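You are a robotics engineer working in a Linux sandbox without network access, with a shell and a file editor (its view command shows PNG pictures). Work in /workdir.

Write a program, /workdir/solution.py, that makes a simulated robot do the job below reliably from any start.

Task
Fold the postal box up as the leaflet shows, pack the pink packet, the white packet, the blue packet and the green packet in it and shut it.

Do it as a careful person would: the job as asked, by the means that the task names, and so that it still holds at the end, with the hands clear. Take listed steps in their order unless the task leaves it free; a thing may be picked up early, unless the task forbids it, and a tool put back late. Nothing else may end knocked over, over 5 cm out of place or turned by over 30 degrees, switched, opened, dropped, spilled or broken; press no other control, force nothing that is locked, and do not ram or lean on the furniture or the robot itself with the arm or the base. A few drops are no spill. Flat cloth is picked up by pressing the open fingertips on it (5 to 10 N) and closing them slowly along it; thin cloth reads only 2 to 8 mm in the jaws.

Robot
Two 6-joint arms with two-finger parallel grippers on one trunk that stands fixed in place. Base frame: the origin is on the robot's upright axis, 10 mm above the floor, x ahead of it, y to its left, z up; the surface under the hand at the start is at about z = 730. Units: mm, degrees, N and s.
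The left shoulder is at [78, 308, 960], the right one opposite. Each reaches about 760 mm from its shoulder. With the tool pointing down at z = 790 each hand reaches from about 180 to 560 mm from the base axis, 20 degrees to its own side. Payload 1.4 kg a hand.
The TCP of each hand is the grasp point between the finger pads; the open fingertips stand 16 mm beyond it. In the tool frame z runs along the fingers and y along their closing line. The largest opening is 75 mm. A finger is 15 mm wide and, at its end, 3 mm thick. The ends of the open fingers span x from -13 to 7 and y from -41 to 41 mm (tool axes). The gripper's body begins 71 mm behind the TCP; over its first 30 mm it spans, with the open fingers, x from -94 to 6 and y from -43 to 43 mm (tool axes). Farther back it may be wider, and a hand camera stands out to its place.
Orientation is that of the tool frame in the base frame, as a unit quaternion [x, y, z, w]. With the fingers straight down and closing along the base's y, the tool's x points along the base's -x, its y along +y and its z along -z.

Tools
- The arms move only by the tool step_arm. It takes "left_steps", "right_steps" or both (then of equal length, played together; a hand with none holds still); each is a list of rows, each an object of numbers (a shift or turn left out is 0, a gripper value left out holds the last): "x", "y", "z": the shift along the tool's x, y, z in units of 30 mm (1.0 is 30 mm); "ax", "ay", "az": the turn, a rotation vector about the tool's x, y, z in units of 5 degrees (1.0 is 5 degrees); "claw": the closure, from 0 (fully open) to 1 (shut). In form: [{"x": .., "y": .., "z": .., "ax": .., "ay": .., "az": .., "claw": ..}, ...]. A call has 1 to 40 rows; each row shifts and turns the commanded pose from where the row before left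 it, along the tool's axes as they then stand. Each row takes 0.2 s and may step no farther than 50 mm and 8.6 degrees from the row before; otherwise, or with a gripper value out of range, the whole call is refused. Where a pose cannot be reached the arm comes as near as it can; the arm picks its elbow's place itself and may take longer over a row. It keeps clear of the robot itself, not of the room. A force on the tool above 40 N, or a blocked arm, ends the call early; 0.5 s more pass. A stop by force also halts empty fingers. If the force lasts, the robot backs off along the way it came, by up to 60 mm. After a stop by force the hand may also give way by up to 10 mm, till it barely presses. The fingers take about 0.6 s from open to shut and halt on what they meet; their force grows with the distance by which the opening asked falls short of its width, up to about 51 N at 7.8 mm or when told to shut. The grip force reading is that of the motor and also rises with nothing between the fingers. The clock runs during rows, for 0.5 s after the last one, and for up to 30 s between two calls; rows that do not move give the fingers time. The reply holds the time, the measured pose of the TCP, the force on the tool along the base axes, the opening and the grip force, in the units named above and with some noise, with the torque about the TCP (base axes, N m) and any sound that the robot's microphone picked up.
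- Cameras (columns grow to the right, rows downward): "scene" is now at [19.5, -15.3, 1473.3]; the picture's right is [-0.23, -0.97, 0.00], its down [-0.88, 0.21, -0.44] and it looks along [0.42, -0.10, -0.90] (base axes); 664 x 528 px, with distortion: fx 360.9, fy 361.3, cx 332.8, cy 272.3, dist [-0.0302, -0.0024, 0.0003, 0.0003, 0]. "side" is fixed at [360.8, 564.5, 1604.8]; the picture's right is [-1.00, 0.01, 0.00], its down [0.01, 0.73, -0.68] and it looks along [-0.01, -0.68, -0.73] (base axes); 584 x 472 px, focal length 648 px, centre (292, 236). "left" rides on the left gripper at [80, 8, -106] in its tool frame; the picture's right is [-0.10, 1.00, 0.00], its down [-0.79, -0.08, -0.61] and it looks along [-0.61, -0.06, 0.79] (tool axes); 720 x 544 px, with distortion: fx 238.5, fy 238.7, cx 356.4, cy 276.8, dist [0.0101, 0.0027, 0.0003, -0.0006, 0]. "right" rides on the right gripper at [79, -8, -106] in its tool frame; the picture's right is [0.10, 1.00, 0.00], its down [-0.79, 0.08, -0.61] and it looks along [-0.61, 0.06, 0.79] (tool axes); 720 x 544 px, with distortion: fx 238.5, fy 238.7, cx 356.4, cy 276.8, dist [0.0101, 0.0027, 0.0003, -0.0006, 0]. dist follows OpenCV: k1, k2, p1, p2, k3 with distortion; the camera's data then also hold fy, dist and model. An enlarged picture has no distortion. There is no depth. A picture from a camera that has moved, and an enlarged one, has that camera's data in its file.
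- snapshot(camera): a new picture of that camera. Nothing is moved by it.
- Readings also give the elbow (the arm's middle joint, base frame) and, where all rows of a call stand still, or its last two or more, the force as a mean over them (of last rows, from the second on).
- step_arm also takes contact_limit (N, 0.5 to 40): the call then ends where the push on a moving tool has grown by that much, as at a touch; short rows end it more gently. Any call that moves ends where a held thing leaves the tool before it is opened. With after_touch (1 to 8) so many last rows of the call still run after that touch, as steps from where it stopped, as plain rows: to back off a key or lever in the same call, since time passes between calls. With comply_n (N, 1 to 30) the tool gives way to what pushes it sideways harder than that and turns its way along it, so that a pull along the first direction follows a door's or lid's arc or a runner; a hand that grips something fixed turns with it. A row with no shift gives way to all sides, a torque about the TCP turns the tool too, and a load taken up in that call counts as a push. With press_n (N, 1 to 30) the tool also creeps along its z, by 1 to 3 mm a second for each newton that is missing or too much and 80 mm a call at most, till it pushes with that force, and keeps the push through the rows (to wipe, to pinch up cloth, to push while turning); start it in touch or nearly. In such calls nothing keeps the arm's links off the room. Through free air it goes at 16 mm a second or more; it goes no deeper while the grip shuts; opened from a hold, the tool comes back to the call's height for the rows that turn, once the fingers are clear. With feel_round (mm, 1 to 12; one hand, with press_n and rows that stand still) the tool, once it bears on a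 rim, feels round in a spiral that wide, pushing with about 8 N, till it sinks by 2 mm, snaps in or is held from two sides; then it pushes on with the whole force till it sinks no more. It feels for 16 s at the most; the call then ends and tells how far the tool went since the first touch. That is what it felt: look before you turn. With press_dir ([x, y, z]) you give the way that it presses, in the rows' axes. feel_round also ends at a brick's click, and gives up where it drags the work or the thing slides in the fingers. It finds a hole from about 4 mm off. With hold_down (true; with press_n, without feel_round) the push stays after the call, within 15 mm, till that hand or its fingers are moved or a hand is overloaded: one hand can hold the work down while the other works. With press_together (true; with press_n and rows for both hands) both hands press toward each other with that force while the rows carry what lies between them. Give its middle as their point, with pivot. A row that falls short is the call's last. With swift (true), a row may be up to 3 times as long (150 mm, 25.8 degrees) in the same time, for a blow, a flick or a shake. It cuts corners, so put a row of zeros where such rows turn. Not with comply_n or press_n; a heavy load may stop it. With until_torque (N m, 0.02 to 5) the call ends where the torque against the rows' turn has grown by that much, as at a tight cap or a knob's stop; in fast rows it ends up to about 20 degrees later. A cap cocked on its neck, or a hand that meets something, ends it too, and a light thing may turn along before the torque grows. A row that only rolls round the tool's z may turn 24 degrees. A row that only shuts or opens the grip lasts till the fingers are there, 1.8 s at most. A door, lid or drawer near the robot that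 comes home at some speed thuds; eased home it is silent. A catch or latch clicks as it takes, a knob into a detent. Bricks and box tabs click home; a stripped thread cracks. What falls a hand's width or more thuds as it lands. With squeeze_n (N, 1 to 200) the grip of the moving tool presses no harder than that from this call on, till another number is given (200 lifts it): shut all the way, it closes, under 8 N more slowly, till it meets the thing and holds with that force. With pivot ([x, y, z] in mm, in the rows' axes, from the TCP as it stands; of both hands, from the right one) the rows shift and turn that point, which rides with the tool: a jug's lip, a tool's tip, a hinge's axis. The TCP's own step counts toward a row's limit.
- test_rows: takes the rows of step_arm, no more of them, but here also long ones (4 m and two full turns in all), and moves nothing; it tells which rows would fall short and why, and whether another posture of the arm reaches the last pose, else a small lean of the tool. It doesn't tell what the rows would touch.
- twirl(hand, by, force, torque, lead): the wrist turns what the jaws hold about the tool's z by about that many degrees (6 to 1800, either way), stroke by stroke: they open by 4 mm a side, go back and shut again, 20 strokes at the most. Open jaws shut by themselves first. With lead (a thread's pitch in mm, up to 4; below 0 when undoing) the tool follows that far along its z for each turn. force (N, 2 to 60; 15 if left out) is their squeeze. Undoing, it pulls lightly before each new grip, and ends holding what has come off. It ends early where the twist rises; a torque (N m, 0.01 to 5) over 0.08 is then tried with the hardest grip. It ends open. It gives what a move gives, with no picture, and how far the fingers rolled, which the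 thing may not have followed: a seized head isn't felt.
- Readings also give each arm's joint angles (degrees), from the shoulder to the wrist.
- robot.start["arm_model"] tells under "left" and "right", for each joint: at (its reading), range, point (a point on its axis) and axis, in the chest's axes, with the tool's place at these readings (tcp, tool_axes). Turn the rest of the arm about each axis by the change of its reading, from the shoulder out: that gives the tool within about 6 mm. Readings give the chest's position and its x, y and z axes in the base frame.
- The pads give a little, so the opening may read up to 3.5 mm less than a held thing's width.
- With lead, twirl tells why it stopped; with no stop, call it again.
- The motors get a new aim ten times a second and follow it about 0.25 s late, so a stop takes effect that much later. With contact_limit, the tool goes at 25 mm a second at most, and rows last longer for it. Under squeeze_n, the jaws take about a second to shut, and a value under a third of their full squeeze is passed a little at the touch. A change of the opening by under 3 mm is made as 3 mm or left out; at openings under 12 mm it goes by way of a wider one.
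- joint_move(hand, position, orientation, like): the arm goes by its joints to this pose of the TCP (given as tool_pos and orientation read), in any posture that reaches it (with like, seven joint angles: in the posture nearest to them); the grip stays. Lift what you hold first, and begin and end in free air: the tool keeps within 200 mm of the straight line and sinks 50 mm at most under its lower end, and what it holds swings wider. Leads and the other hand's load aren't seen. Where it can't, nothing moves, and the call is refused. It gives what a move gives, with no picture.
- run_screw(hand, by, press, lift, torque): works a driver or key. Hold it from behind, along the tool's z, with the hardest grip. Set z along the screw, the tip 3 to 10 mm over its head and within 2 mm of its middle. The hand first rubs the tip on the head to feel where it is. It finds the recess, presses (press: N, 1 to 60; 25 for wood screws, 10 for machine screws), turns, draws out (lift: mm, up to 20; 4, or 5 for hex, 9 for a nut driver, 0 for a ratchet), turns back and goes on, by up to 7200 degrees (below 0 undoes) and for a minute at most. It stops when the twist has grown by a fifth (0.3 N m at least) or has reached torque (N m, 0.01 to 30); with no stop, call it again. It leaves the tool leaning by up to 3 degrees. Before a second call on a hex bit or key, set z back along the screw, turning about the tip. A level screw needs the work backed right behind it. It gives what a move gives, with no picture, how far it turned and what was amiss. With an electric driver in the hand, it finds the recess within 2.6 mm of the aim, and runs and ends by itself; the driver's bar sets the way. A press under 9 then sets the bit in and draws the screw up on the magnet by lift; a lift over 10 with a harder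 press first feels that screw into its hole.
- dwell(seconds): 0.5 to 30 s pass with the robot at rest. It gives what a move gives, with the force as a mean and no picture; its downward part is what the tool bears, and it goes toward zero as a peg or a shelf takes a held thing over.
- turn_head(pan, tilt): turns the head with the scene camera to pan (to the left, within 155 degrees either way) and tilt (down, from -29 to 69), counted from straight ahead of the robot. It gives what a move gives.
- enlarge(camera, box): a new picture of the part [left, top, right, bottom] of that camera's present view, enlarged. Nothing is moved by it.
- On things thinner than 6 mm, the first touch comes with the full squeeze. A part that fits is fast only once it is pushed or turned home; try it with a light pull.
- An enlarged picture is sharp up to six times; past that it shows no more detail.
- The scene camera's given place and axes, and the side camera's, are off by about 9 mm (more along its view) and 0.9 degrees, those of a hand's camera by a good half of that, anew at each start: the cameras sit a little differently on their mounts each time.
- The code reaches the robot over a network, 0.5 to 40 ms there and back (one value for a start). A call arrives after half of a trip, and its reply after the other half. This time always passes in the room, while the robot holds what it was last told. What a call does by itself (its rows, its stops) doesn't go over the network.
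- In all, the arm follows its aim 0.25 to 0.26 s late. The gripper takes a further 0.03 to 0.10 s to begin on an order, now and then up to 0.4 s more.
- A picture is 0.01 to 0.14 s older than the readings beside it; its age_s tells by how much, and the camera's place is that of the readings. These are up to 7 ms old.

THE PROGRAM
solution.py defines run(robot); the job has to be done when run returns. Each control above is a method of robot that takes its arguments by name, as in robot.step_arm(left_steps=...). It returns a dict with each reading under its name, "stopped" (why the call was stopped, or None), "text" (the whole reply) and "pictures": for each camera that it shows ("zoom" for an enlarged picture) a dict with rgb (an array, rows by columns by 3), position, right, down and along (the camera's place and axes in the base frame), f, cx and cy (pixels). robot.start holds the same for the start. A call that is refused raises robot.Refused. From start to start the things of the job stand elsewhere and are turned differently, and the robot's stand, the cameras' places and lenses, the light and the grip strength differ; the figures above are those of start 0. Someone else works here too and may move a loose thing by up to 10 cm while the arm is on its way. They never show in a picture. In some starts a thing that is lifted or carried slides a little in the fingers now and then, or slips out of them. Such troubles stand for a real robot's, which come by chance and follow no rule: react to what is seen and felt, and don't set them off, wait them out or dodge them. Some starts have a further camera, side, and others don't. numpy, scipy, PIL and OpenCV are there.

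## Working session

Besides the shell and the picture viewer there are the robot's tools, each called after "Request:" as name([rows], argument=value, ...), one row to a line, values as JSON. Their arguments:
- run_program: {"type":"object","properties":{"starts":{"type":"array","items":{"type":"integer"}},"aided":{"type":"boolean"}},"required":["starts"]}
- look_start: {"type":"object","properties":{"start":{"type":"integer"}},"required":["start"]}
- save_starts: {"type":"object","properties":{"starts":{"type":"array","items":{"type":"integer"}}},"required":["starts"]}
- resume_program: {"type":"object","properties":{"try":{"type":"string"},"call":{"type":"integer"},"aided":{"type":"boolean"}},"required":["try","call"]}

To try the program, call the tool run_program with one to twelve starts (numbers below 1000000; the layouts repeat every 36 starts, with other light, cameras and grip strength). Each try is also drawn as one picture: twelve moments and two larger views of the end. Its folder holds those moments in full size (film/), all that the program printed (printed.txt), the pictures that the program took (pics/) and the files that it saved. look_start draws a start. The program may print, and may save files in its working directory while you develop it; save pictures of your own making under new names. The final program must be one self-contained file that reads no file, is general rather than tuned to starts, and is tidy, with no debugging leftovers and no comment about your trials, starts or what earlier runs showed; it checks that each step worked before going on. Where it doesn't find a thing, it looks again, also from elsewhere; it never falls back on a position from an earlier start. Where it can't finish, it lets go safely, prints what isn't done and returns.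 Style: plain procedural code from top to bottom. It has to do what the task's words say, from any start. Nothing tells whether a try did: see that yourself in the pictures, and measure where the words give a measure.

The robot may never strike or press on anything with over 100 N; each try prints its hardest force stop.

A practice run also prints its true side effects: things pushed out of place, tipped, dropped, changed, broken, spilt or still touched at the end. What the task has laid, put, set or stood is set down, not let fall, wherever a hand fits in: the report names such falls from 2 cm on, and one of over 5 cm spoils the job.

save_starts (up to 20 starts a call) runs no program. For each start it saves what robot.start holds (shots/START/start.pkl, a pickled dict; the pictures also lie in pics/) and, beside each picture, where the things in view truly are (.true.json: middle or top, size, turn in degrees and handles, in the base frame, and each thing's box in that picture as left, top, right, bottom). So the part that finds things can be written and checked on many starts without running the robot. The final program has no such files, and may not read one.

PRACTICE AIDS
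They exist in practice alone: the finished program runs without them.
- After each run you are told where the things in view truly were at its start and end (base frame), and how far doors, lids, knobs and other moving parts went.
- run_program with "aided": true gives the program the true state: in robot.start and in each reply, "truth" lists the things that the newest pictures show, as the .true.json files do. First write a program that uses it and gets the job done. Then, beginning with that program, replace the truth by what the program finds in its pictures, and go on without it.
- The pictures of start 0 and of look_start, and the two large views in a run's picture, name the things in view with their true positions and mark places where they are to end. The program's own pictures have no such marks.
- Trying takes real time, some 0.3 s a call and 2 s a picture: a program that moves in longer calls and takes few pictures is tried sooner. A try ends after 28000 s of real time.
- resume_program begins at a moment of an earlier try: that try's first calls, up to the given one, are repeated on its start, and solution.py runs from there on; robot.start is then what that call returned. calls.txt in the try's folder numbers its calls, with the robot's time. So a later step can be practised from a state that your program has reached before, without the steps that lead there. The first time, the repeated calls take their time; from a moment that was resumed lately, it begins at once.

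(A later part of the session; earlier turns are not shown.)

Request:
resume_program(try="068_start25", call=484, aided=true)

```text
start 25: the program ran to its end; ended at 1093 s after 91 calls; force stops 0; side effects: none; picture: runs/073_start25/film.png
truly, at the start (base frame, mm): postal box middle [399.0, -1.0, 736.0], turned 151.0 degrees; packet middle [579.0, 335.0, 748.0], turned -2.0 degrees; postal box inside top [398.0, -2.0, 738.0], turned 151.0 degrees; packet middle [517.0, 255.0, 744.0], turned 3.0 degrees; packet middle [587.0, 162.0, 745.0], turned -153.0 degrees; packet middle [694.0, 255.0, 749.0], turned -61.0 degrees; postal box back wall middle [344.0, -103.0, 736.0], turned to -0.0 degrees (shut 90.0, open 0.0); postal box right back ear middle [229.0, -40.0, 736.0], turned to 0.0 degrees (shut 90.0, open 0.0); postal box lid middle [291.0, -200.0, 736.0], turned to 0.0 degrees (shut 90.0, open 0.0); postal box right side middle [284.0, 61.0, 736.0], turned to 0.0 degrees (shut 90.0, open 0.0); postal box right lid wing middle [183.0, -145.0, 736.0], turned to 0.0 degrees (shut 90.0, open 0.0); postal box left back ear middle [459.0, -164.0, 736.0], turned to 0.0 degrees (shut 90.0, open 0.0); postal box left side middle [514.0, -63.0, 736.0], turned to 0.0 degrees (shut 90.0, open 0.0); postal box right front ear middle [340.0, 165.0, 736.0], turned to -0.0 degrees (shut 90.0, open 0.0); postal box left lid wing middle [395.0, -260.0, 736.0], turned to 0.0 degrees (shut 90.0, open 0.0); postal box front wall middle [454.0, 101.0, 736.0], turned to -0.0 degrees (shut 90.0, open 0.0)
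truly, at the end (base frame, mm): postal box middle [414.0, 41.0, 736.0], turned 162.0 degrees; packet middle [579.0, 335.0, 748.0], turned -2.0 degrees; postal box inside top [413.0, 40.0, 738.0], turned 162.0 degrees; packet middle [483.0, 356.0, 744.0], turned 10.0 degrees; packet middle [535.0, 438.0, 745.0], turned -161.0 degrees; packet middle [694.0, 255.0, 749.0], turned -61.0 degrees; plywood divider middle [93.0, -647.0, 793.0], turned -127.0 degrees; plywood divider middle [71.0, -677.0, 793.0], turned -127.0 degrees; postal box lid flap middle [312.0, -275.0, 736.0], turned to 0.0 degrees (shut 90.0, open 0.0); plywood divider middle [48.0, -708.0, 793.0], turned -127.0 degrees; plywood divider middle [25.0, -738.0, 793.0], turned -127.0 degrees; divider holder middle [48.0, -708.0, 747.0], turned -127.0 degrees
truly, parts that move: postal box back wall turns from 90 (shut) to 0 (open) degrees: -0 at the start, -0.5 to -0 on the way, 0 at the end; postal box right back ear turns from 90 (shut) to 0 (open) degrees: 0 at the start, 0 to 86.1 on the way, 85.9 at the end; postal box lid turns from 90 (shut) to 0 (open) degrees: 0 at the start, 0 to 0.2 on the way, -0 at the end; postal box right side turns from 90 (shut) to 0 (open) degrees: 0 at the start, 0 to 71.9 on the way, 71.8 at the end; postal box right lid wing turns from 90 (shut) to 0 (open) degrees: 0 at the start, 0 to 0 on the way, 0 at the end; postal box left back ear turns from 90 (shut) to 0 (open) degrees: 0 at the start, 0 to 83 on the way, 82.9 at the end; postal box left side turns from 90 (shut) to 0 (open) degrees: 0 at the start, 0 to 71.8 on the way, 71.2 at the end; postal box right front ear turns from 90 (shut) to 0 (open) degrees: -0 at the start, -0 to 142.9 on the way, 81.7 at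 the end
```

```bash
cd /workdir; dev/o 150 | sed 's/front //;s/top //;s/inner //;s/[LR]S //g;s/[LR]FE //g'
```

```text
/workdir/runs/073_start25
[485] tow [500.7  28.8  43.3] ('right', array([400.,  40.,  72.]), 26) []
[494] look [403.  43.  72.] err [-0.1 -0.2 -0.4] 0.97 0.92 
[494] lift left 50.6
[512] look [404.  46.  72.] err [-0.5 -0.3 -0.3] 0.97 0.93 16/16
[512] push left 27.3
[521] 2 0/0 0/-1 16/16 70 64 82 81 | err -1 0 -0 | F -0 -0 -1 w 0 40 | box 1 0 0 0
[522] 3 12/7 5/5 21/26 70 64 82 81 | err 1 1 0 | F -2 -1 -1 w 0 41 | box 1 0 0 0
[524] 4 23/13 5/11 25/39 70 64 82 81 | err -2 1 1 | F -3 -1 -0 w 0 41 | box 1 0 0 0
[525] 5 34/21 5/12 25/41 70 64 82 81 | err 0 1 -1 | F -3 -1 -1 w 0 40 | box 1 0 0 0
[526] 6 46/34 5/12 25/40 70 64 82 81 | err 2 -1 0 | F -4 -1 -1 w 0 40 | box 1 0 0 0
[527] 7 58/51 5/11 25/39 70 64 82 81 | err -3 -3 3 | F -3 -1 -2 w 0 40 | box 1 0 0 0
[528] 8 69/64 5/9 25/35 70 64 82 81 | err -3 -2 2 | F -2 0 -1 w 0 40 | box 1 0 0 0
[529] 9 80/77 5/8 25/31 70 64 84 83 | err 0 -1 -1 | F -2 1 -1 w 0 40 | box 1 0 0 0
[530] 10 92/89 5/7 25/29 70 64 93 94 | err 2 2 -2 | F -2 0 -2 w 0 41 | box 1 0 0 0
[531] 11 92/97 14/7 30/28 69 65 113 107 | err -2 3 -1 | F -4 -1 -5 w 0 41 | box 1 0 0 0
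[532] 12 92/101 28/13 30/41 68 65 128 122 | err -5 3 -4 | F -3 -1 -9 w 0 40 | box 1 0 0 0
[533] 13 92/103 44/15 30/46 68 65 138 129 | err -1 3 0 | F -1 -3 -12 w 0 40 | box 1 0 0 0
[535] 14 90/104 60/16 30/50 67 66 140 137 | err 0 2 5 | F 1 -5 -14 w 0 40 | box 1 0 0 0
[536] 15 86/105 76/18 30/51 66 68 140 140 | err -2 2 10 | F 3 -9 -22 w 0 41 | box 1 0 0 0
[538] 16 82/105 90/19 30/51 67 68 142 142 | err -5 3 12 | F 5 -13 -29 w 0 40 | box 1 0 0 0
[539] 16 82/105 90/20 30/51 68 69 143 143 | err -5 3 11 | F 5 -18 -36 w 0 40 | box 1 0 0 0
[545] look [404.  46.  72.] err [-0.5 -0.3 -0.3] 0.95 0.88 60/60 7/7 27/27
[545] push left 39.4
[552] 2 60/60 7/7 27/27 67 68 82 82 | err 1 -5 1 | F -0 -0 -1 w 0 40 | box 0 0 0 0
[553] 3 64/71 7/7 32/27 67 68 82 82 | err -5 4 -4 | F -1 0 1 w 0 41 | box 0 0 0 0
[555] 4 68/76 7/7 36/27 67 68 84 84 | err -5 5 -3 | F -1 -0 0 w 0 41 | box 0 0 0 0
[556] 5 72/77 7/7 36/27 67 68 84 84 | err -2 2 0 | F -1 -0 -1 w 0 41 | box 0 0 0 0
[557] 6 76/80 7/7 36/27 67 68 85 85 | err -1 0 1 | F -1 -0 -1 w 0 41 | box 0 0 0 0
[558] 7 80/83 7/8 36/28 67 68 87 87 | err 0 1 0 | F -1 -0 -2 w 0 40 | box 0 0 0 0
[559] 8 84/86 7/8 36/28 67 68 88 88 | err 2 0 0 | F -1 -1 -2 w 0 40 | box 0 0 0 0
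[560] 9 88/90 7/9 36/31 68 68 96 96 | err -0 1 -1 | F -1 -1 -1 w 0 40 | box 0 0 0 0
[561] 10 92/94 7/9 36/31 68 68 101 101 | err 1 0 -1 | F -1 -1 -2 w 0 41 | box 0 0 0 0
[562] 11 92/97 14/14 41/39 69 69 110 110 | err -2 1 -2 | F -2 -0 -4 w 0 41 | box 0 0 0 0
[563] 12 92/98 28/16 41/44 69 69 114 114 | err 1 1 -0 | F -2 -1 -8 w 0 40 | box 0 0 0 0
[565] 13 92/98 44/17 41/46 70 70 117 117 | err 5 1 5 | F -2 -3 -13 w 0 40 | box 0 0 0 0
[566] 14 90/98 60/18 41/47 70 71 119 118 | err 5 1 12 | F -2 -4 -15 w 0 40 | box 0 0 0 0
[568] 15 86/98 76/20 41/49 71 71 120 120 | err 0 0 18 | F -4 -7 -19 w 0 40 | box 0 0 0 0
[569] 16 82/99 90/21 41/49 72 72 122 122 | err -4 -0 22 | F -4 -10 -26 w 0 40 | box 0 0 0 0
[575] look [404.  46.  72.] err [ 0.6  0.3 -0.2] 0.96 0.87 60/60 8/8 27/27
[575] GIVEUP the wall's tabs do not lock
```

```bash
cd /workdir && ls && wc -l src/* && cat solution.py && cat dev/harness.py
```

```text
dev
pics
runs
shots
solution.py
src
start0
  182 src/a_geometry.py
   99 src/b_box.py
  174 src/c_camera.py
  109 src/d_move.py
  257 src/e_room.py
  152 src/f_start.py
  440 src/h_fold.py
   39 src/i_pack.py
  119 src/j_arrange.py
  123 src/k_job.py
 1694 total
exec(open('/workdir/dev/harness.py').read())
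def run(robot):
    robot=begin(robot,68,'ears')
    try:
        move_box(flat_pose(400,40,72))
        fold_up('inner',12,18)
        S['tries']=2;S['trace']=1;S['watch']=('left side','right side','left front ear','right front ear')
        fold_front();checkpoint('front')
    except GiveUp as e: log('GIVEUP',e)
# dev harness: loads src/*.py into one namespace, logs calls, checkpoints state
import glob,pickle,os,sys,time,copy
import numpy as np
np.set_printoptions(precision=1,suppress=True,linewidth=200)
for _f in sorted(glob.glob('/workdir/src/[a-z]_*.py')): exec(compile(open(_f).read(),_f,'exec'))
_out=[None]
def log(*a):
    a=[round(float(x),1) if isinstance(x,(float,np.floating)) else x for x in a]
    if _out[0]: print(f"[{S['robot'].n}]",*a,file=_out[0],flush=True)
    else: print(*a)
class Log:
    def __init__(s,robot,n=0):
        s.r=robot;s.start=robot.start;s.Refused=robot.Refused;s.n=n;s.truth=robot.start.get('truth');s.folds={};s.box=None
        s.f=open('log.pkl','wb');pickle.dump((n,'start',{},robot.start),s.f)
    def __getattr__(s,n):
        def f(**k):
            s.n+=1
            r=getattr(s.r,n)(**k);pickle.dump((s.n,n,k,r),s.f);s.f.flush();s.truth=r.get('truth')
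            s.folds.update(truefolds(s.truth or []));s.box=truebox(s.truth or []) or s.box
            for l in r['text'].split('\n'):
                if 'sound' in l or 'click' in l or 'heard' in l or 'short' in l: log('TEXT',l)
            return r
        return f
def readlog(p):
    out=[]
    with open(rundir(p)+'/log.pkl','rb') as f:
        while True:
            try: out.append(pickle.load(f))
            except EOFError: return out
def rundir(p):
    r,s=p if isinstance(p,tuple) else (p,'*')
    return glob.glob(f'/workdir/runs/{int(r):03d}_start{s}')[0]
def checkpoint(name):
    pickle.dump((S['robot'].n,{k:v for k,v in S.items() if k!='robot'}),open(f'ck_{name}.pkl','wb'));log('CHECKPOINT',name)
def load(run,name):
    n,st=pickle.load(open(f'{rundir(run)}/ck_{name}.pkl','rb'));S.update(st);S['trace']=0;S.setdefault('unsure',set());return n
def begin(robot,run=None,name=None):
    _out[0]=open('o.txt','w')
    n=load(run,name) if run else 0
    S['robot']=Log(robot,n)
    return S['robot']
NAMES={'front wall':'front','wall top':'top','inner wall':'inner','back wall':'back','lid flap':'flap','left lid wing':'left wing','right lid wing':'right wing'}
def truefolds(things):
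    return {NAMES.get(t['name'][11:],t['name'][11:]):t['now'] for t in things if 'now' in t and t['name'].startswith('postal box')}
def truebox(things):
    t=[t for t in things if t['name']=='postal box']
    return (t[0]['centre'],t[0]['yaw']-90,t[0]['tilt']) if t else None
def zoom(at,half=110):
    pic=S['scene_picture'];x,y=to_pixels(pic,carry(inv(S['scene']),at)).astype(int).tolist()
    return S['robot'].enlarge(camera='scene',box=[x-half,y-int(half*.79),x+half,y+int(half*.79)])
def tell(msg='',cam=None):
    r=S['robot'].snapshot(camera=cam) if cam else zoom(carry(S['box'],[-30,0,40]),130)
    log(msg,truebox(r['truth']),sf(truefolds(r['truth'])))
    return r
DOWN=turn(1,180)
def ori(heading,lean,side=0,roll=0):
    # box frame; fingers lean toward heading by lean; roll 0: camera side faces heading
    return turn(2,heading)@turn(1,-lean)@turn(0,side)@turn(0,180)@turn(2,roll)
def at(p,R): return S['box']@shift(np.array(p,float))@R
def here(h): return (inv(S['box'])@tip_pose(h))[:3,3]
def jm(h,q):
    if np.shape(q)==(4,4): q=tip_joints(h,q)
    assert joint_room(q)>-8,q
    a=S['want'][h];n=int(np.abs(q-a).max()/6)+1
    follow(h,np.linspace(a,q,n+1)[1:])
def st(h,m=''): log(m,h,'tip',here(h),'want',(inv(S['box'])@tip_pose(h,S['want'][h]))[:3,3],'dq',S['q'][h]-S['want'][h],'F',S['box'][:3,:3].T@S['reply'][h+'_ft_force'],S['width'][h],S['reply'][h+'_finger_force'])
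PARK=np.array([-45,10,80,80,90,0.])
def bf(*f): return S['box'][:3,:3]@f
def sync(r):
    c,yaw,_=truebox(r['truth']);S['box']=flat_pose(c[0],c[1],yaw)
def truth_state(things):
    S.setdefault('folds',{n:0. for n in CREASES});S.setdefault('packets',{});S.setdefault('obstacles',[])
    S['folds'].update(truefolds(things))
    if truebox(things): c,yaw,_=truebox(things);S['box']=flat_pose(c[0],c[1],yaw)
    for t in things:
        if t['name']=='packet':
            n=min(PACKETS,key=lambda n:norm(np.sort(PACKETS[n])-np.sort(t['size'])));S['packets'][n]=flat_pose(*t['centre'][:2],t['yaw'])
def true_leaflet(t):
    F=flat_pose(*t['centre'][:2],t['yaw'])
    if F[:2,1]@F[:2,3]<0: F=F@turn(2,180)
    return [(F@shift(0,-96,0)@turn(0,60)@shift(0,152,-60),(210,152,60))]
def see(msg=''):
    r=tell(msg);truth_state(r['truth'])
def sidez(half=120,at=(0,0,40)):
    x,y=to_pixels(S['side_picture'],carry(inv(S['side'])@S['box'],at)).astype(int).tolist()
    return S['robot'].enlarge(camera='side',box=[max(x-half,0),max(0,y-int(half*.8)),min(x+half,583),min(471,y+int(half*.8))])
def felt(h):
    q=S['q'][h];J=np.array([force_lead(h,q[None],f)[0] for f in np.eye(3)]).T
    w=1/np.array([.3,.8,.7,.5,.5,.5])
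    return S['box'][:3,:3].T@np.linalg.lstsq(J*w[:,None],(aimed_joints(h)-q)*w,rcond=None)[0]
def trace(move,i):
    if S.get('trace'):
        h=move['hand'];t=S['robot'].truth or [];f=truefolds(t);b=truebox(t)
        R=lambda v:' '.join(f'{x:.0f}' for x in v)
        log(i,' '.join(f"{short(k)} {v[i]:.0f}/{f.get(k,np.nan):.0f}" for k,v in move['folds'].items()),' '.join(f'{short(k)} {f.get(k,np.nan):.0f}' for k in S.get('watch',())),'| err',R(here(h)-move['tips'][i][:3,3]),'| F',R(felt(h)),'w',R([S['width'][h],S['reply'][h+'_finger_force']]),'| box',R(flat_numbers(inv(S['box'])@S['T']@flat_pose(*b[0][:2],b[1]))) if b else '',b and b[2])
def short(k): return ''.join(w[0] for w in k.split()).upper() if ' ' in k else k
def sf(f): return ' '.join(f'{short(k)} {f[k]:.0f}' for k in CREASES if abs(f.get(k,0))>.6)
def seeall(msg=''):
    for p,h in (((100,0,30),70),((-100,0,30),70),((-115,0,10),25),((-250,0,30),70)):
        try: truth_state(sidez(h,p)['truth'])
        except Exception as e: pass
    log(msg,flat_numbers(S['box']),sf(S['folds']))
def spantrace(move,roll,width):
    if S.get('trace'):
        h=move['hand'];t=S['robot'].truth or [];f=truefolds(t);b=truebox(t)
        R=lambda v:' '.join(f'{x:.0f}' for x in v)
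        T=inv(S['box']@move['bearing'])@tip_pose(h)@inv(move['lie'])@shift(0,-S['width'][h]/2,0)
        log(' '.join(f"{short(k)} {f.get(k,np.nan):.0f}" for k in list(move['folds'])+list(S.get('watch',()))),'| roll',R([roll,unmotion(T)[3]]),'at',R(T[:3,3]),'| F',R(move['bearing'][:3,:3].T@felt(h)),'w',R([width,S['width'][h],S['reply'][h+'_finger_force']]),'| box',R(flat_numbers(inv(S['box'])@S['T']@flat_pose(*b[0][:2],b[1]))) if b else '')
def why(moves,n=8):
    ms=within_reach(moves);log('why: reach',len(ms),'of',len(moves))
    for m in ms[:n]:
        sp=measure_room(m);balls=robot_balls(m['hand'],m['path'],m['widths'])
        blocks=work_blocks(S['box']@m.get('boxes',EYE),m.get('folds'))
        near=balls[...,4:,:];out=[]
        g={k:block_gaps(near,*b) for k,b in blocks.items()};g['table']=near[...,2]-near[...,3]
        for k,x in g.items():
            out.append((1.5*x[:,:BODY-4].min()-3,k+' body',np.unravel_index(x[:,:BODY-4].argmin(),x[:,:BODY-4].shape)))
            if k not in m['touch']: out.append((3*x[:,BODY-4:].min()-3,k+' finger',x[:,BODY-4:].min(1).argmin()))
        for k,b in zip(('plate','mast','leaflet','o2','o3'),trunk_blocks()+S['obstacles']):
            x=block_gaps(near,*b);out.append((x.min()-8,k,np.unravel_index(x.argmin(),x.shape)))
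        w=min(out,key=lambda o:o[0])
        log('  ',m['hand'],'score',m['score'],'spare',sp,'|',w[0],w[1],np.array(w[2]),m['path'][len(m['path'])//2])
def seeback():
    # back fold from the lid's true middle
    for p in ((-230,0,50),(-130,0,130)):
        t=sidez(40,p)['truth'];truth_state(t)
        for x in t:
            if x['name']=='postal box lid':
                c=carry(inv(S['box']),np.array(x['centre'])-(0,0,S['table_z']));a=np.arange(-5,110,.5)
                P=(crease_frame('lid',{'back':a})@(0,86.5,0,1))[:,:3];S['folds']['back']=a[norm(P-c,axis=1).argmin()];log('back',S['folds']['back'],'lid',S['folds']['lid']);return
def history(run,*names):
    last=None
    for n,c,k,r in readlog(run):
        f=truefolds(r.get('truth') or []);v=tuple(round(f[x]) if x in f else None for x in names)
        if v!=last and any(x is not None for x in v): print(n,c[:4],''.join(x[0] for x in k if x.endswith('_steps')),*['-' if x is None else x for x in v],end=' | ');last=v
    print()
def rejoin(robot,run,name,call):
    # resume at a moment without a checkpoint
    robot=begin(robot,run,name);robot.n=call
    if robot.start['truth']:
        take_readings(robot.start);S['want']=dict(S['q']);S['aim']={h:read_tcp(robot.start,h) for h in SIDE};S['unsure']=set(SIDE)
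    seeall();park(*SIDE);return robot
def towto(*p):
    tow(choose(tow_moves(['front','left side','right side'],between(EYE,inv(S['box'])@flat_pose(*p),40,10))));park(*SIDE);see()

def gather(names):
    box=S['robot'].box
    return dict(S['robot'].folds),box and S.get('T',EYE)@flat_pose(*box[0][:2],box[1])
def true_look(picture,moved):
    if S['robot'].start.get('truth') is None: S['tl']=({},None,moved);return
    got,box=gather(moved);S['tl']=(got,box,moved)
    with open('looks.pkl','ab') as f: pickle.dump(dict(n=S['robot'].n,picture=picture,moved=moved,scene=S['scene'],box=S['box'],folds=dict(S['folds']),packets=dict(S['packets']),true=got,truebox=box),f)
    if S.get('cheat',1): S['folds'].update({k:v for k,v in got.items() if k in moved or abs(v-S['folds'][k])>3})
def after_look(agreement,share):
    got,box,moved=S.pop('tl')
    pickle.dump((S['robot'].n,{k:v for k,v in S.items() if k!='robot'}),open(f'ck_{S["robot"].n}.pkl','wb'))
    log('look',flat_numbers(S['box']).round(),'err',box is not None and flat_numbers(inv(box)@S['box']),f'{agreement:.2f} {share:.2f}',' '.join(f"{short(k)} {S['folds'][k]:.0f}/{got.get(k,np.nan):.0f}" for k in CREASES if k in moved or abs(got.get(k,np.nan)-S['folds'][k])>4))
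```

```bash
cd /workdir && cat src/a_geometry.py src/b_box.py
```

```text
import re
from itertools import product

import cv2
import numpy as np
from scipy import ndimage
from scipy.optimize import least_squares
from scipy.spatial.distance import cdist
from scipy.spatial.transform import Rotation

inv = np.linalg.inv
norm = np.linalg.norm
EYE = np.eye(4)

# What the program knows at present: readings, calibration, the box and its surroundings.
S = {}


class GiveUp(Exception):
    """A step cannot be done."""


# ---------------------------------------------------------------- rigid transforms

def turn(axis, degrees):
    """4x4 turn(s) about coordinate axis 0, 1 or 2."""
    a = np.radians(degrees)
    m = np.zeros(np.shape(a) + (4, 4)) + EYE
    i, j = (axis + 1) % 3, (axis + 2) % 3
    m[..., i, i] = m[..., j, j] = np.cos(a)
    m[..., j, i] = np.sin(a)
    m[..., i, j] = -np.sin(a)
    return m


def shift(*xyz):
    """4x4 shift(s), from three numbers or an array of vectors."""
    v = np.asarray(xyz if len(xyz) == 3 else xyz[0], float)
    m = np.zeros(v.shape[:-1] + (4, 4)) + EYE
    m[..., :3, 3] = v
    return m


def motion(x):
    """4x4 from a shift and a rotation vector in degrees."""
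    m = shift(x[:3])
    m[:3, :3] = cv2.Rodrigues(np.radians(np.asarray(x[3:6], float)))[0]
    return m


def unmotion(m):
    return np.r_[m[:3, 3], np.degrees(Rotation.from_matrix(m[:3, :3]).as_rotvec())]


def carry(m, points):
    """Points under one transform, or under each of several."""
    return np.asarray(points, float) @ np.swapaxes(m[..., :3, :3], -1, -2) + (m[:3, 3] if m.ndim == 2 else m[..., None, :3, 3])


def unit(v):
    v = np.asarray(v, float)
    return v / (norm(v, axis=-1, keepdims=True) + 1e-9)


def flat_pose(x, y, yaw):
    return shift(np.stack([x, y, 0 * x], -1)) @ turn(2, yaw)


def flat_numbers(m):
    return np.array([m[0, 3], m[1, 3], np.degrees(np.arctan2(m[1, 0], m[0, 0]))])


def grid(*axes):
    return np.stack(np.meshgrid(*axes, indexing="ij"), -1).reshape(-1, len(axes)).astype(float)


def between(a, b, step, turn_step=6.0):
    """Poses along the straight line from a (left out) to b."""
    spin = unmotion(inv(a) @ b)[3:]
    way = b[:3, 3] - a[:3, 3]
    n = int(max(norm(way) / step, norm(spin) / turn_step)) + 1
    return [shift(way * k / n) @ a @ motion(np.r_[0, 0, 0, spin * k / n]) for k in range(1, n + 1)]


# ---------------------------------------------------------------- the arms

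SIDE = {"left": 1, "right": -1}
OTHER = {"left": "right", "right": "left"}
JOINT_LOW = np.array([-148, -88, 2, -88, 2, -118.0])
JOINT_HIGH = np.array([173, 118, 175, 88, 178, 118.0])
TOOL = shift(166.3, 0, -44) @ turn(1, 90)
TIP = shift(0, 0, 14)


def arm_frames(hand, q):
    """Frames of the six links and of the TCP, counted from the arm's foot."""
    s = SIDE[hand]
    q = np.asarray(q, float)
    frames = [turn(2, -s * q[..., 0])]
    for link in (shift(20, 0, 0) @ turn(1, q[..., 1]),
                 shift(0, 0, 264) @ turn(1, q[..., 2] - 90),
                 shift(245, 0, 60) @ turn(1, q[..., 3]),
                 shift(74, 0, 0) @ turn(2, s * (q[..., 4] - 90)),
                 turn(0, -s * q[..., 5]), TOOL):
        frames.append(frames[-1] @ link)
    return frames


def arm_joints(hand, tcp):
    """Joint angles for TCP pose(s) counted from the arm's foot; NaN where out of reach."""
    s = SIDE[hand]
    wrist = tcp @ inv(TOOL)
    x, y, z = np.moveaxis(wrist[..., :3, 3], -1, 0)
    swing = np.degrees(np.arctan2(y, x))
    m = turn(2, -swing) @ wrist
    yaw = np.arcsin(np.clip(m[..., 1, 0], -1, 1))
    pitch = np.arctan2(-m[..., 2, 0], m[..., 0, 0])
    roll = np.arctan2(-m[..., 1, 2], m[..., 1, 1])
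    out = np.hypot(x, y) - 20 - 74 * np.cos(pitch)
    up = z + 74 * np.sin(pitch)
    fore = np.hypot(245, 60)
    c = (out ** 2 + up ** 2 - 264 ** 2 - fore ** 2) / (2 * 264 * fore)
    bend = np.arccos(np.where(np.abs(c) < 1, c, np.nan))
    shoulder = np.degrees(np.arctan2(out, up) - np.arctan2(fore * np.sin(bend), 264 + fore * c))
    elbow = np.degrees(bend + np.arctan2(60, 245))
    return np.stack([-s * swing, shoulder, elbow, np.degrees(pitch) - shoulder - elbow + 90,
                     90 + s * np.degrees(yaw), -s * np.degrees(roll)], -1)


def foot(hand):
    return shift(60, 300 * SIDE[hand], 960)


def weight_torques(hand, q):
    """Rough torque (N m) of the arm's own weight on each joint."""
    f = arm_frames(hand, q)
    masses = [(1, 1.3, (0, 0, 132)), (2, 1.0, (122, 0, 30)), (3, 0.45, (74, 0, 0)),
              (4, 0.35, (10, 0, 0)), (5, 0.6, (75, 0, -10))]
    torques = np.zeros(np.shape(q))
    for link, mass, centre in masses:
        at = f[link] @ np.r_[centre, 1]
        for j in range(1, min(link, 4) + 1):
            axis = f[j][..., :3, 1] if j < 4 else SIDE[hand] * f[j][..., :3, 2]
            lever = at[..., :3] - f[j][..., :3, 3]
            torques[..., j] += 0.00981 * mass * (axis[..., 1] * lever[..., 0] - axis[..., 0] * lever[..., 1])
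    return torques


# An arm's calibration: its foot (6), joint offsets (6), sag per N m (6), camera mount (6).
CAL_MEAN = np.r_[np.zeros(12), 0, 0.05, 0.04, 0.35, 0.9, 0, np.zeros(6)]
CAL_SPREAD = np.r_[12, 12, 15, 1, 1, 1.5, 0.01, 1, 1, 2.5, 2.5, 3,
                   0.001, 0.02, 0.03, 0.2, 0.5, 0.001, 3, 3, 6, 0.4, 0.4, 0.4]


def true_foot(hand, cal):
    return shift(0, 0, -S["table_z"]) @ foot(hand) @ motion(cal[:6])


def true_frames(hand, q, cal=None):
    """Link and TCP frames in the table frame, for joint readings q."""
    cal = S["cal"][hand] if cal is None else cal
    base = true_foot(hand, cal)
    return [base @ f for f in arm_frames(hand, q + cal[6:12] + cal[12:18] * weight_torques(hand, q))]


def tip_pose(hand, q=None):
    """Pose of the point midway between the fingertips, in the table frame."""
    return true_frames(hand, S["q"][hand] if q is None else q)[-1] @ TIP


def tip_joints(hand, tip):
    """Joint readings at which the fingertips truly have the given pose(s)."""
    cal = S["cal"][hand]
    q = arm_joints(hand, inv(true_foot(hand, cal)) @ np.asarray(tip) @ inv(TIP)) - cal[6:12]
    return q - cal[12:18] * weight_torques(hand, q)


def joint_room(q):
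    """Degrees left to the nearest joint limit (a stretched elbow counts as one)."""
    low = JOINT_LOW + [0, 0, 20, 0, 15, 0]
    high = JOINT_HIGH - [0, 0, 0, 0, 15, 0]
    return np.nan_to_num(np.minimum(q - low, high - q), nan=-99).min(-1)
# ---------------------------------------------------------------- the box

# Box frame: origin under the middle of the floor, x to the front wall, y to the right side, z up.
CARD = 3.0
PACKETS = {"pink": (70, 44, 26), "white": (72, 42, 19), "blue": (66, 46, 21), "green": (68, 42, 28)}


def mirrored(half):
    return half + [(x, -y) for x, y in half[::-1]]


def list_panels():
    """name: (parent, point on the crease, way from the crease outward, outline in the flat blank)."""
    panels = {
        "floor": (None, None, None, mirrored([(91.6, 106.5), (-91.6, 106.5)])),
        "front": ("floor", (91.6, 0), (1, 0), mirrored([(139.6, 108), (91.6, 108)])),
        "top": ("front", (139.6, 0), (1, 0), mirrored([(146.4, 103.6), (139.6, 104)])),
        "inner": ("top", (146.4, 0), (1, 0), mirrored([(192.6, 41.5), (195.5, 43), (195.5, 75), (192.6, 76.5),
                                                       (192.6, 100.8), (146.4, 103.6)])),
        "back": ("floor", (-91.6, 0), (-1, 0), mirrored([(-91.6, 106.5), (-139.6, 106.5)])),
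        "lid": ("back", (-139.6, 0), (-1, 0), mirrored([(-139.6, 102.5), (-312.5, 102.5)])),
        "flap": ("lid", (-312.5, 0), (-1, 0), mirrored([(-312.5, 97.4), (-352.3, 85.4)])),
    }
    for s, name in ((1, "right "), (-1, "left ")):
        for part, parent, crease, way, outline in (
                ("side", "floor", (0, 106.5), (0, 1),
                 [(88.2, 106.5), (88.2, 154.5), (-88.2, 154.5), (-88.2, 106.5)]),
                ("front ear", name + "side", (88.2, 131), (1, 0),
                 [(88.2, 110), (148.2, 110), (148.2, 142.5), (128.4, 152.5), (88.2, 152.5)]),
                ("back ear", name + "side", (-88.2, 131), (-1, 0),
                 [(-88.2, 152.5), (-123.4, 152.5), (-143.5, 142.5), (-143.5, 110), (-88.2, 110)]),
                ("wing", "lid", (-226, 102.1), (0, 1),
                 [(-145, 102.5), (-146.8, 109.3), (-155.7, 121.3), (-170.7, 132.2), (-189.5, 142),
                  (-290.3, 142), (-305.8, 102.5)])):
            panels[name + part] = (parent, (crease[0], s * crease[1]), (way[0], s * way[1]),
                                   [(x, s * y) for x, y in outline][::s])
    return panels


PANELS = list_panels()
# A crease's frame in the flat blank: x along it, y out across its panel, z toward the box's inside.
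CREASES = {name: shift(*at, CARD / 2) @ turn(2, np.degrees(np.arctan2(way[1], way[0])) - 90)
           for name, (parent, at, way, _) in PANELS.items() if parent}


def crease_turn(name, degrees):
    return CREASES[name] @ turn(0, degrees) @ inv(CREASES[name])


def panel_poses(box, folds):
    """For each panel, the transform from the flat blank to where the panel now is."""
    poses = {"floor": box}
    for name, (parent, _, _, _) in PANELS.items():
        if parent:
            poses[name] = poses[parent] @ crease_turn(name, folds.get(name, 0.0))
    return poses


def crease_frame(name, folds=None):
    """The crease's frame in the box frame, turned with its panel."""
    return panel_poses(EYE, {**S["folds"], **(folds or {})})[name] @ CREASES[name]


def pose_stack(box, folds):
    return np.array(list(panel_poses(box, folds).values()))


def list_edges():
    """Frames along the panels' outlines in the flat blank (x along the edge, y outward), and the panel of each."""
    frames, owners = [], []
    for number, (_, _, _, outline) in enumerate(PANELS.values()):
        corners = np.array(outline, float)
        for a, b in zip(corners, np.roll(corners, -1, 0)):
            length, way = norm(b - a), unit(b - a)
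            for t in np.linspace(3, length - 3, int(length / 4)) if length > 9 else []:
                frames.append(shift(*a + way * t, CARD / 2) @ turn(2, np.degrees(np.arctan2(-way[1], -way[0]))))
                owners.append(number)
    return np.array(frames), np.array(owners)


def draw_blank():
    """The number of the panel at each millimetre of the flat blank, from (-400, -200) on."""
    numbers = np.full((400, 640), 255, np.uint8)
    for number, (_, _, _, outline) in enumerate(PANELS.values()):
        cv2.fillPoly(numbers, [np.int32(np.round(np.add(outline, (400, 200))))], number)
    return numbers


EDGES, EDGE_PANEL = list_edges()
BLANK = draw_blank()


def panel_hits(poses, points):
    """Where the ray from the origin through each point meets each panel: 1 is at the point, inf is a miss."""
    eye, goals = carry(inv(poses), [(0, 0, 0)]), carry(inv(poses), points)
    share = (CARD / 2 - eye[..., 2]) / (goals[..., 2] - eye[..., 2] + 1e-9)
    x, y = (np.clip(eye[..., i] + share * (goals[..., i] - eye[..., i]) + middle + 0.5, 0, size).astype(int)
            for i, middle, size in ((0, 400, 639), (1, 200, 399)))
    return np.where((BLANK[y, x] == np.arange(len(poses))[:, None]) & (share > 0), share, np.inf)
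```

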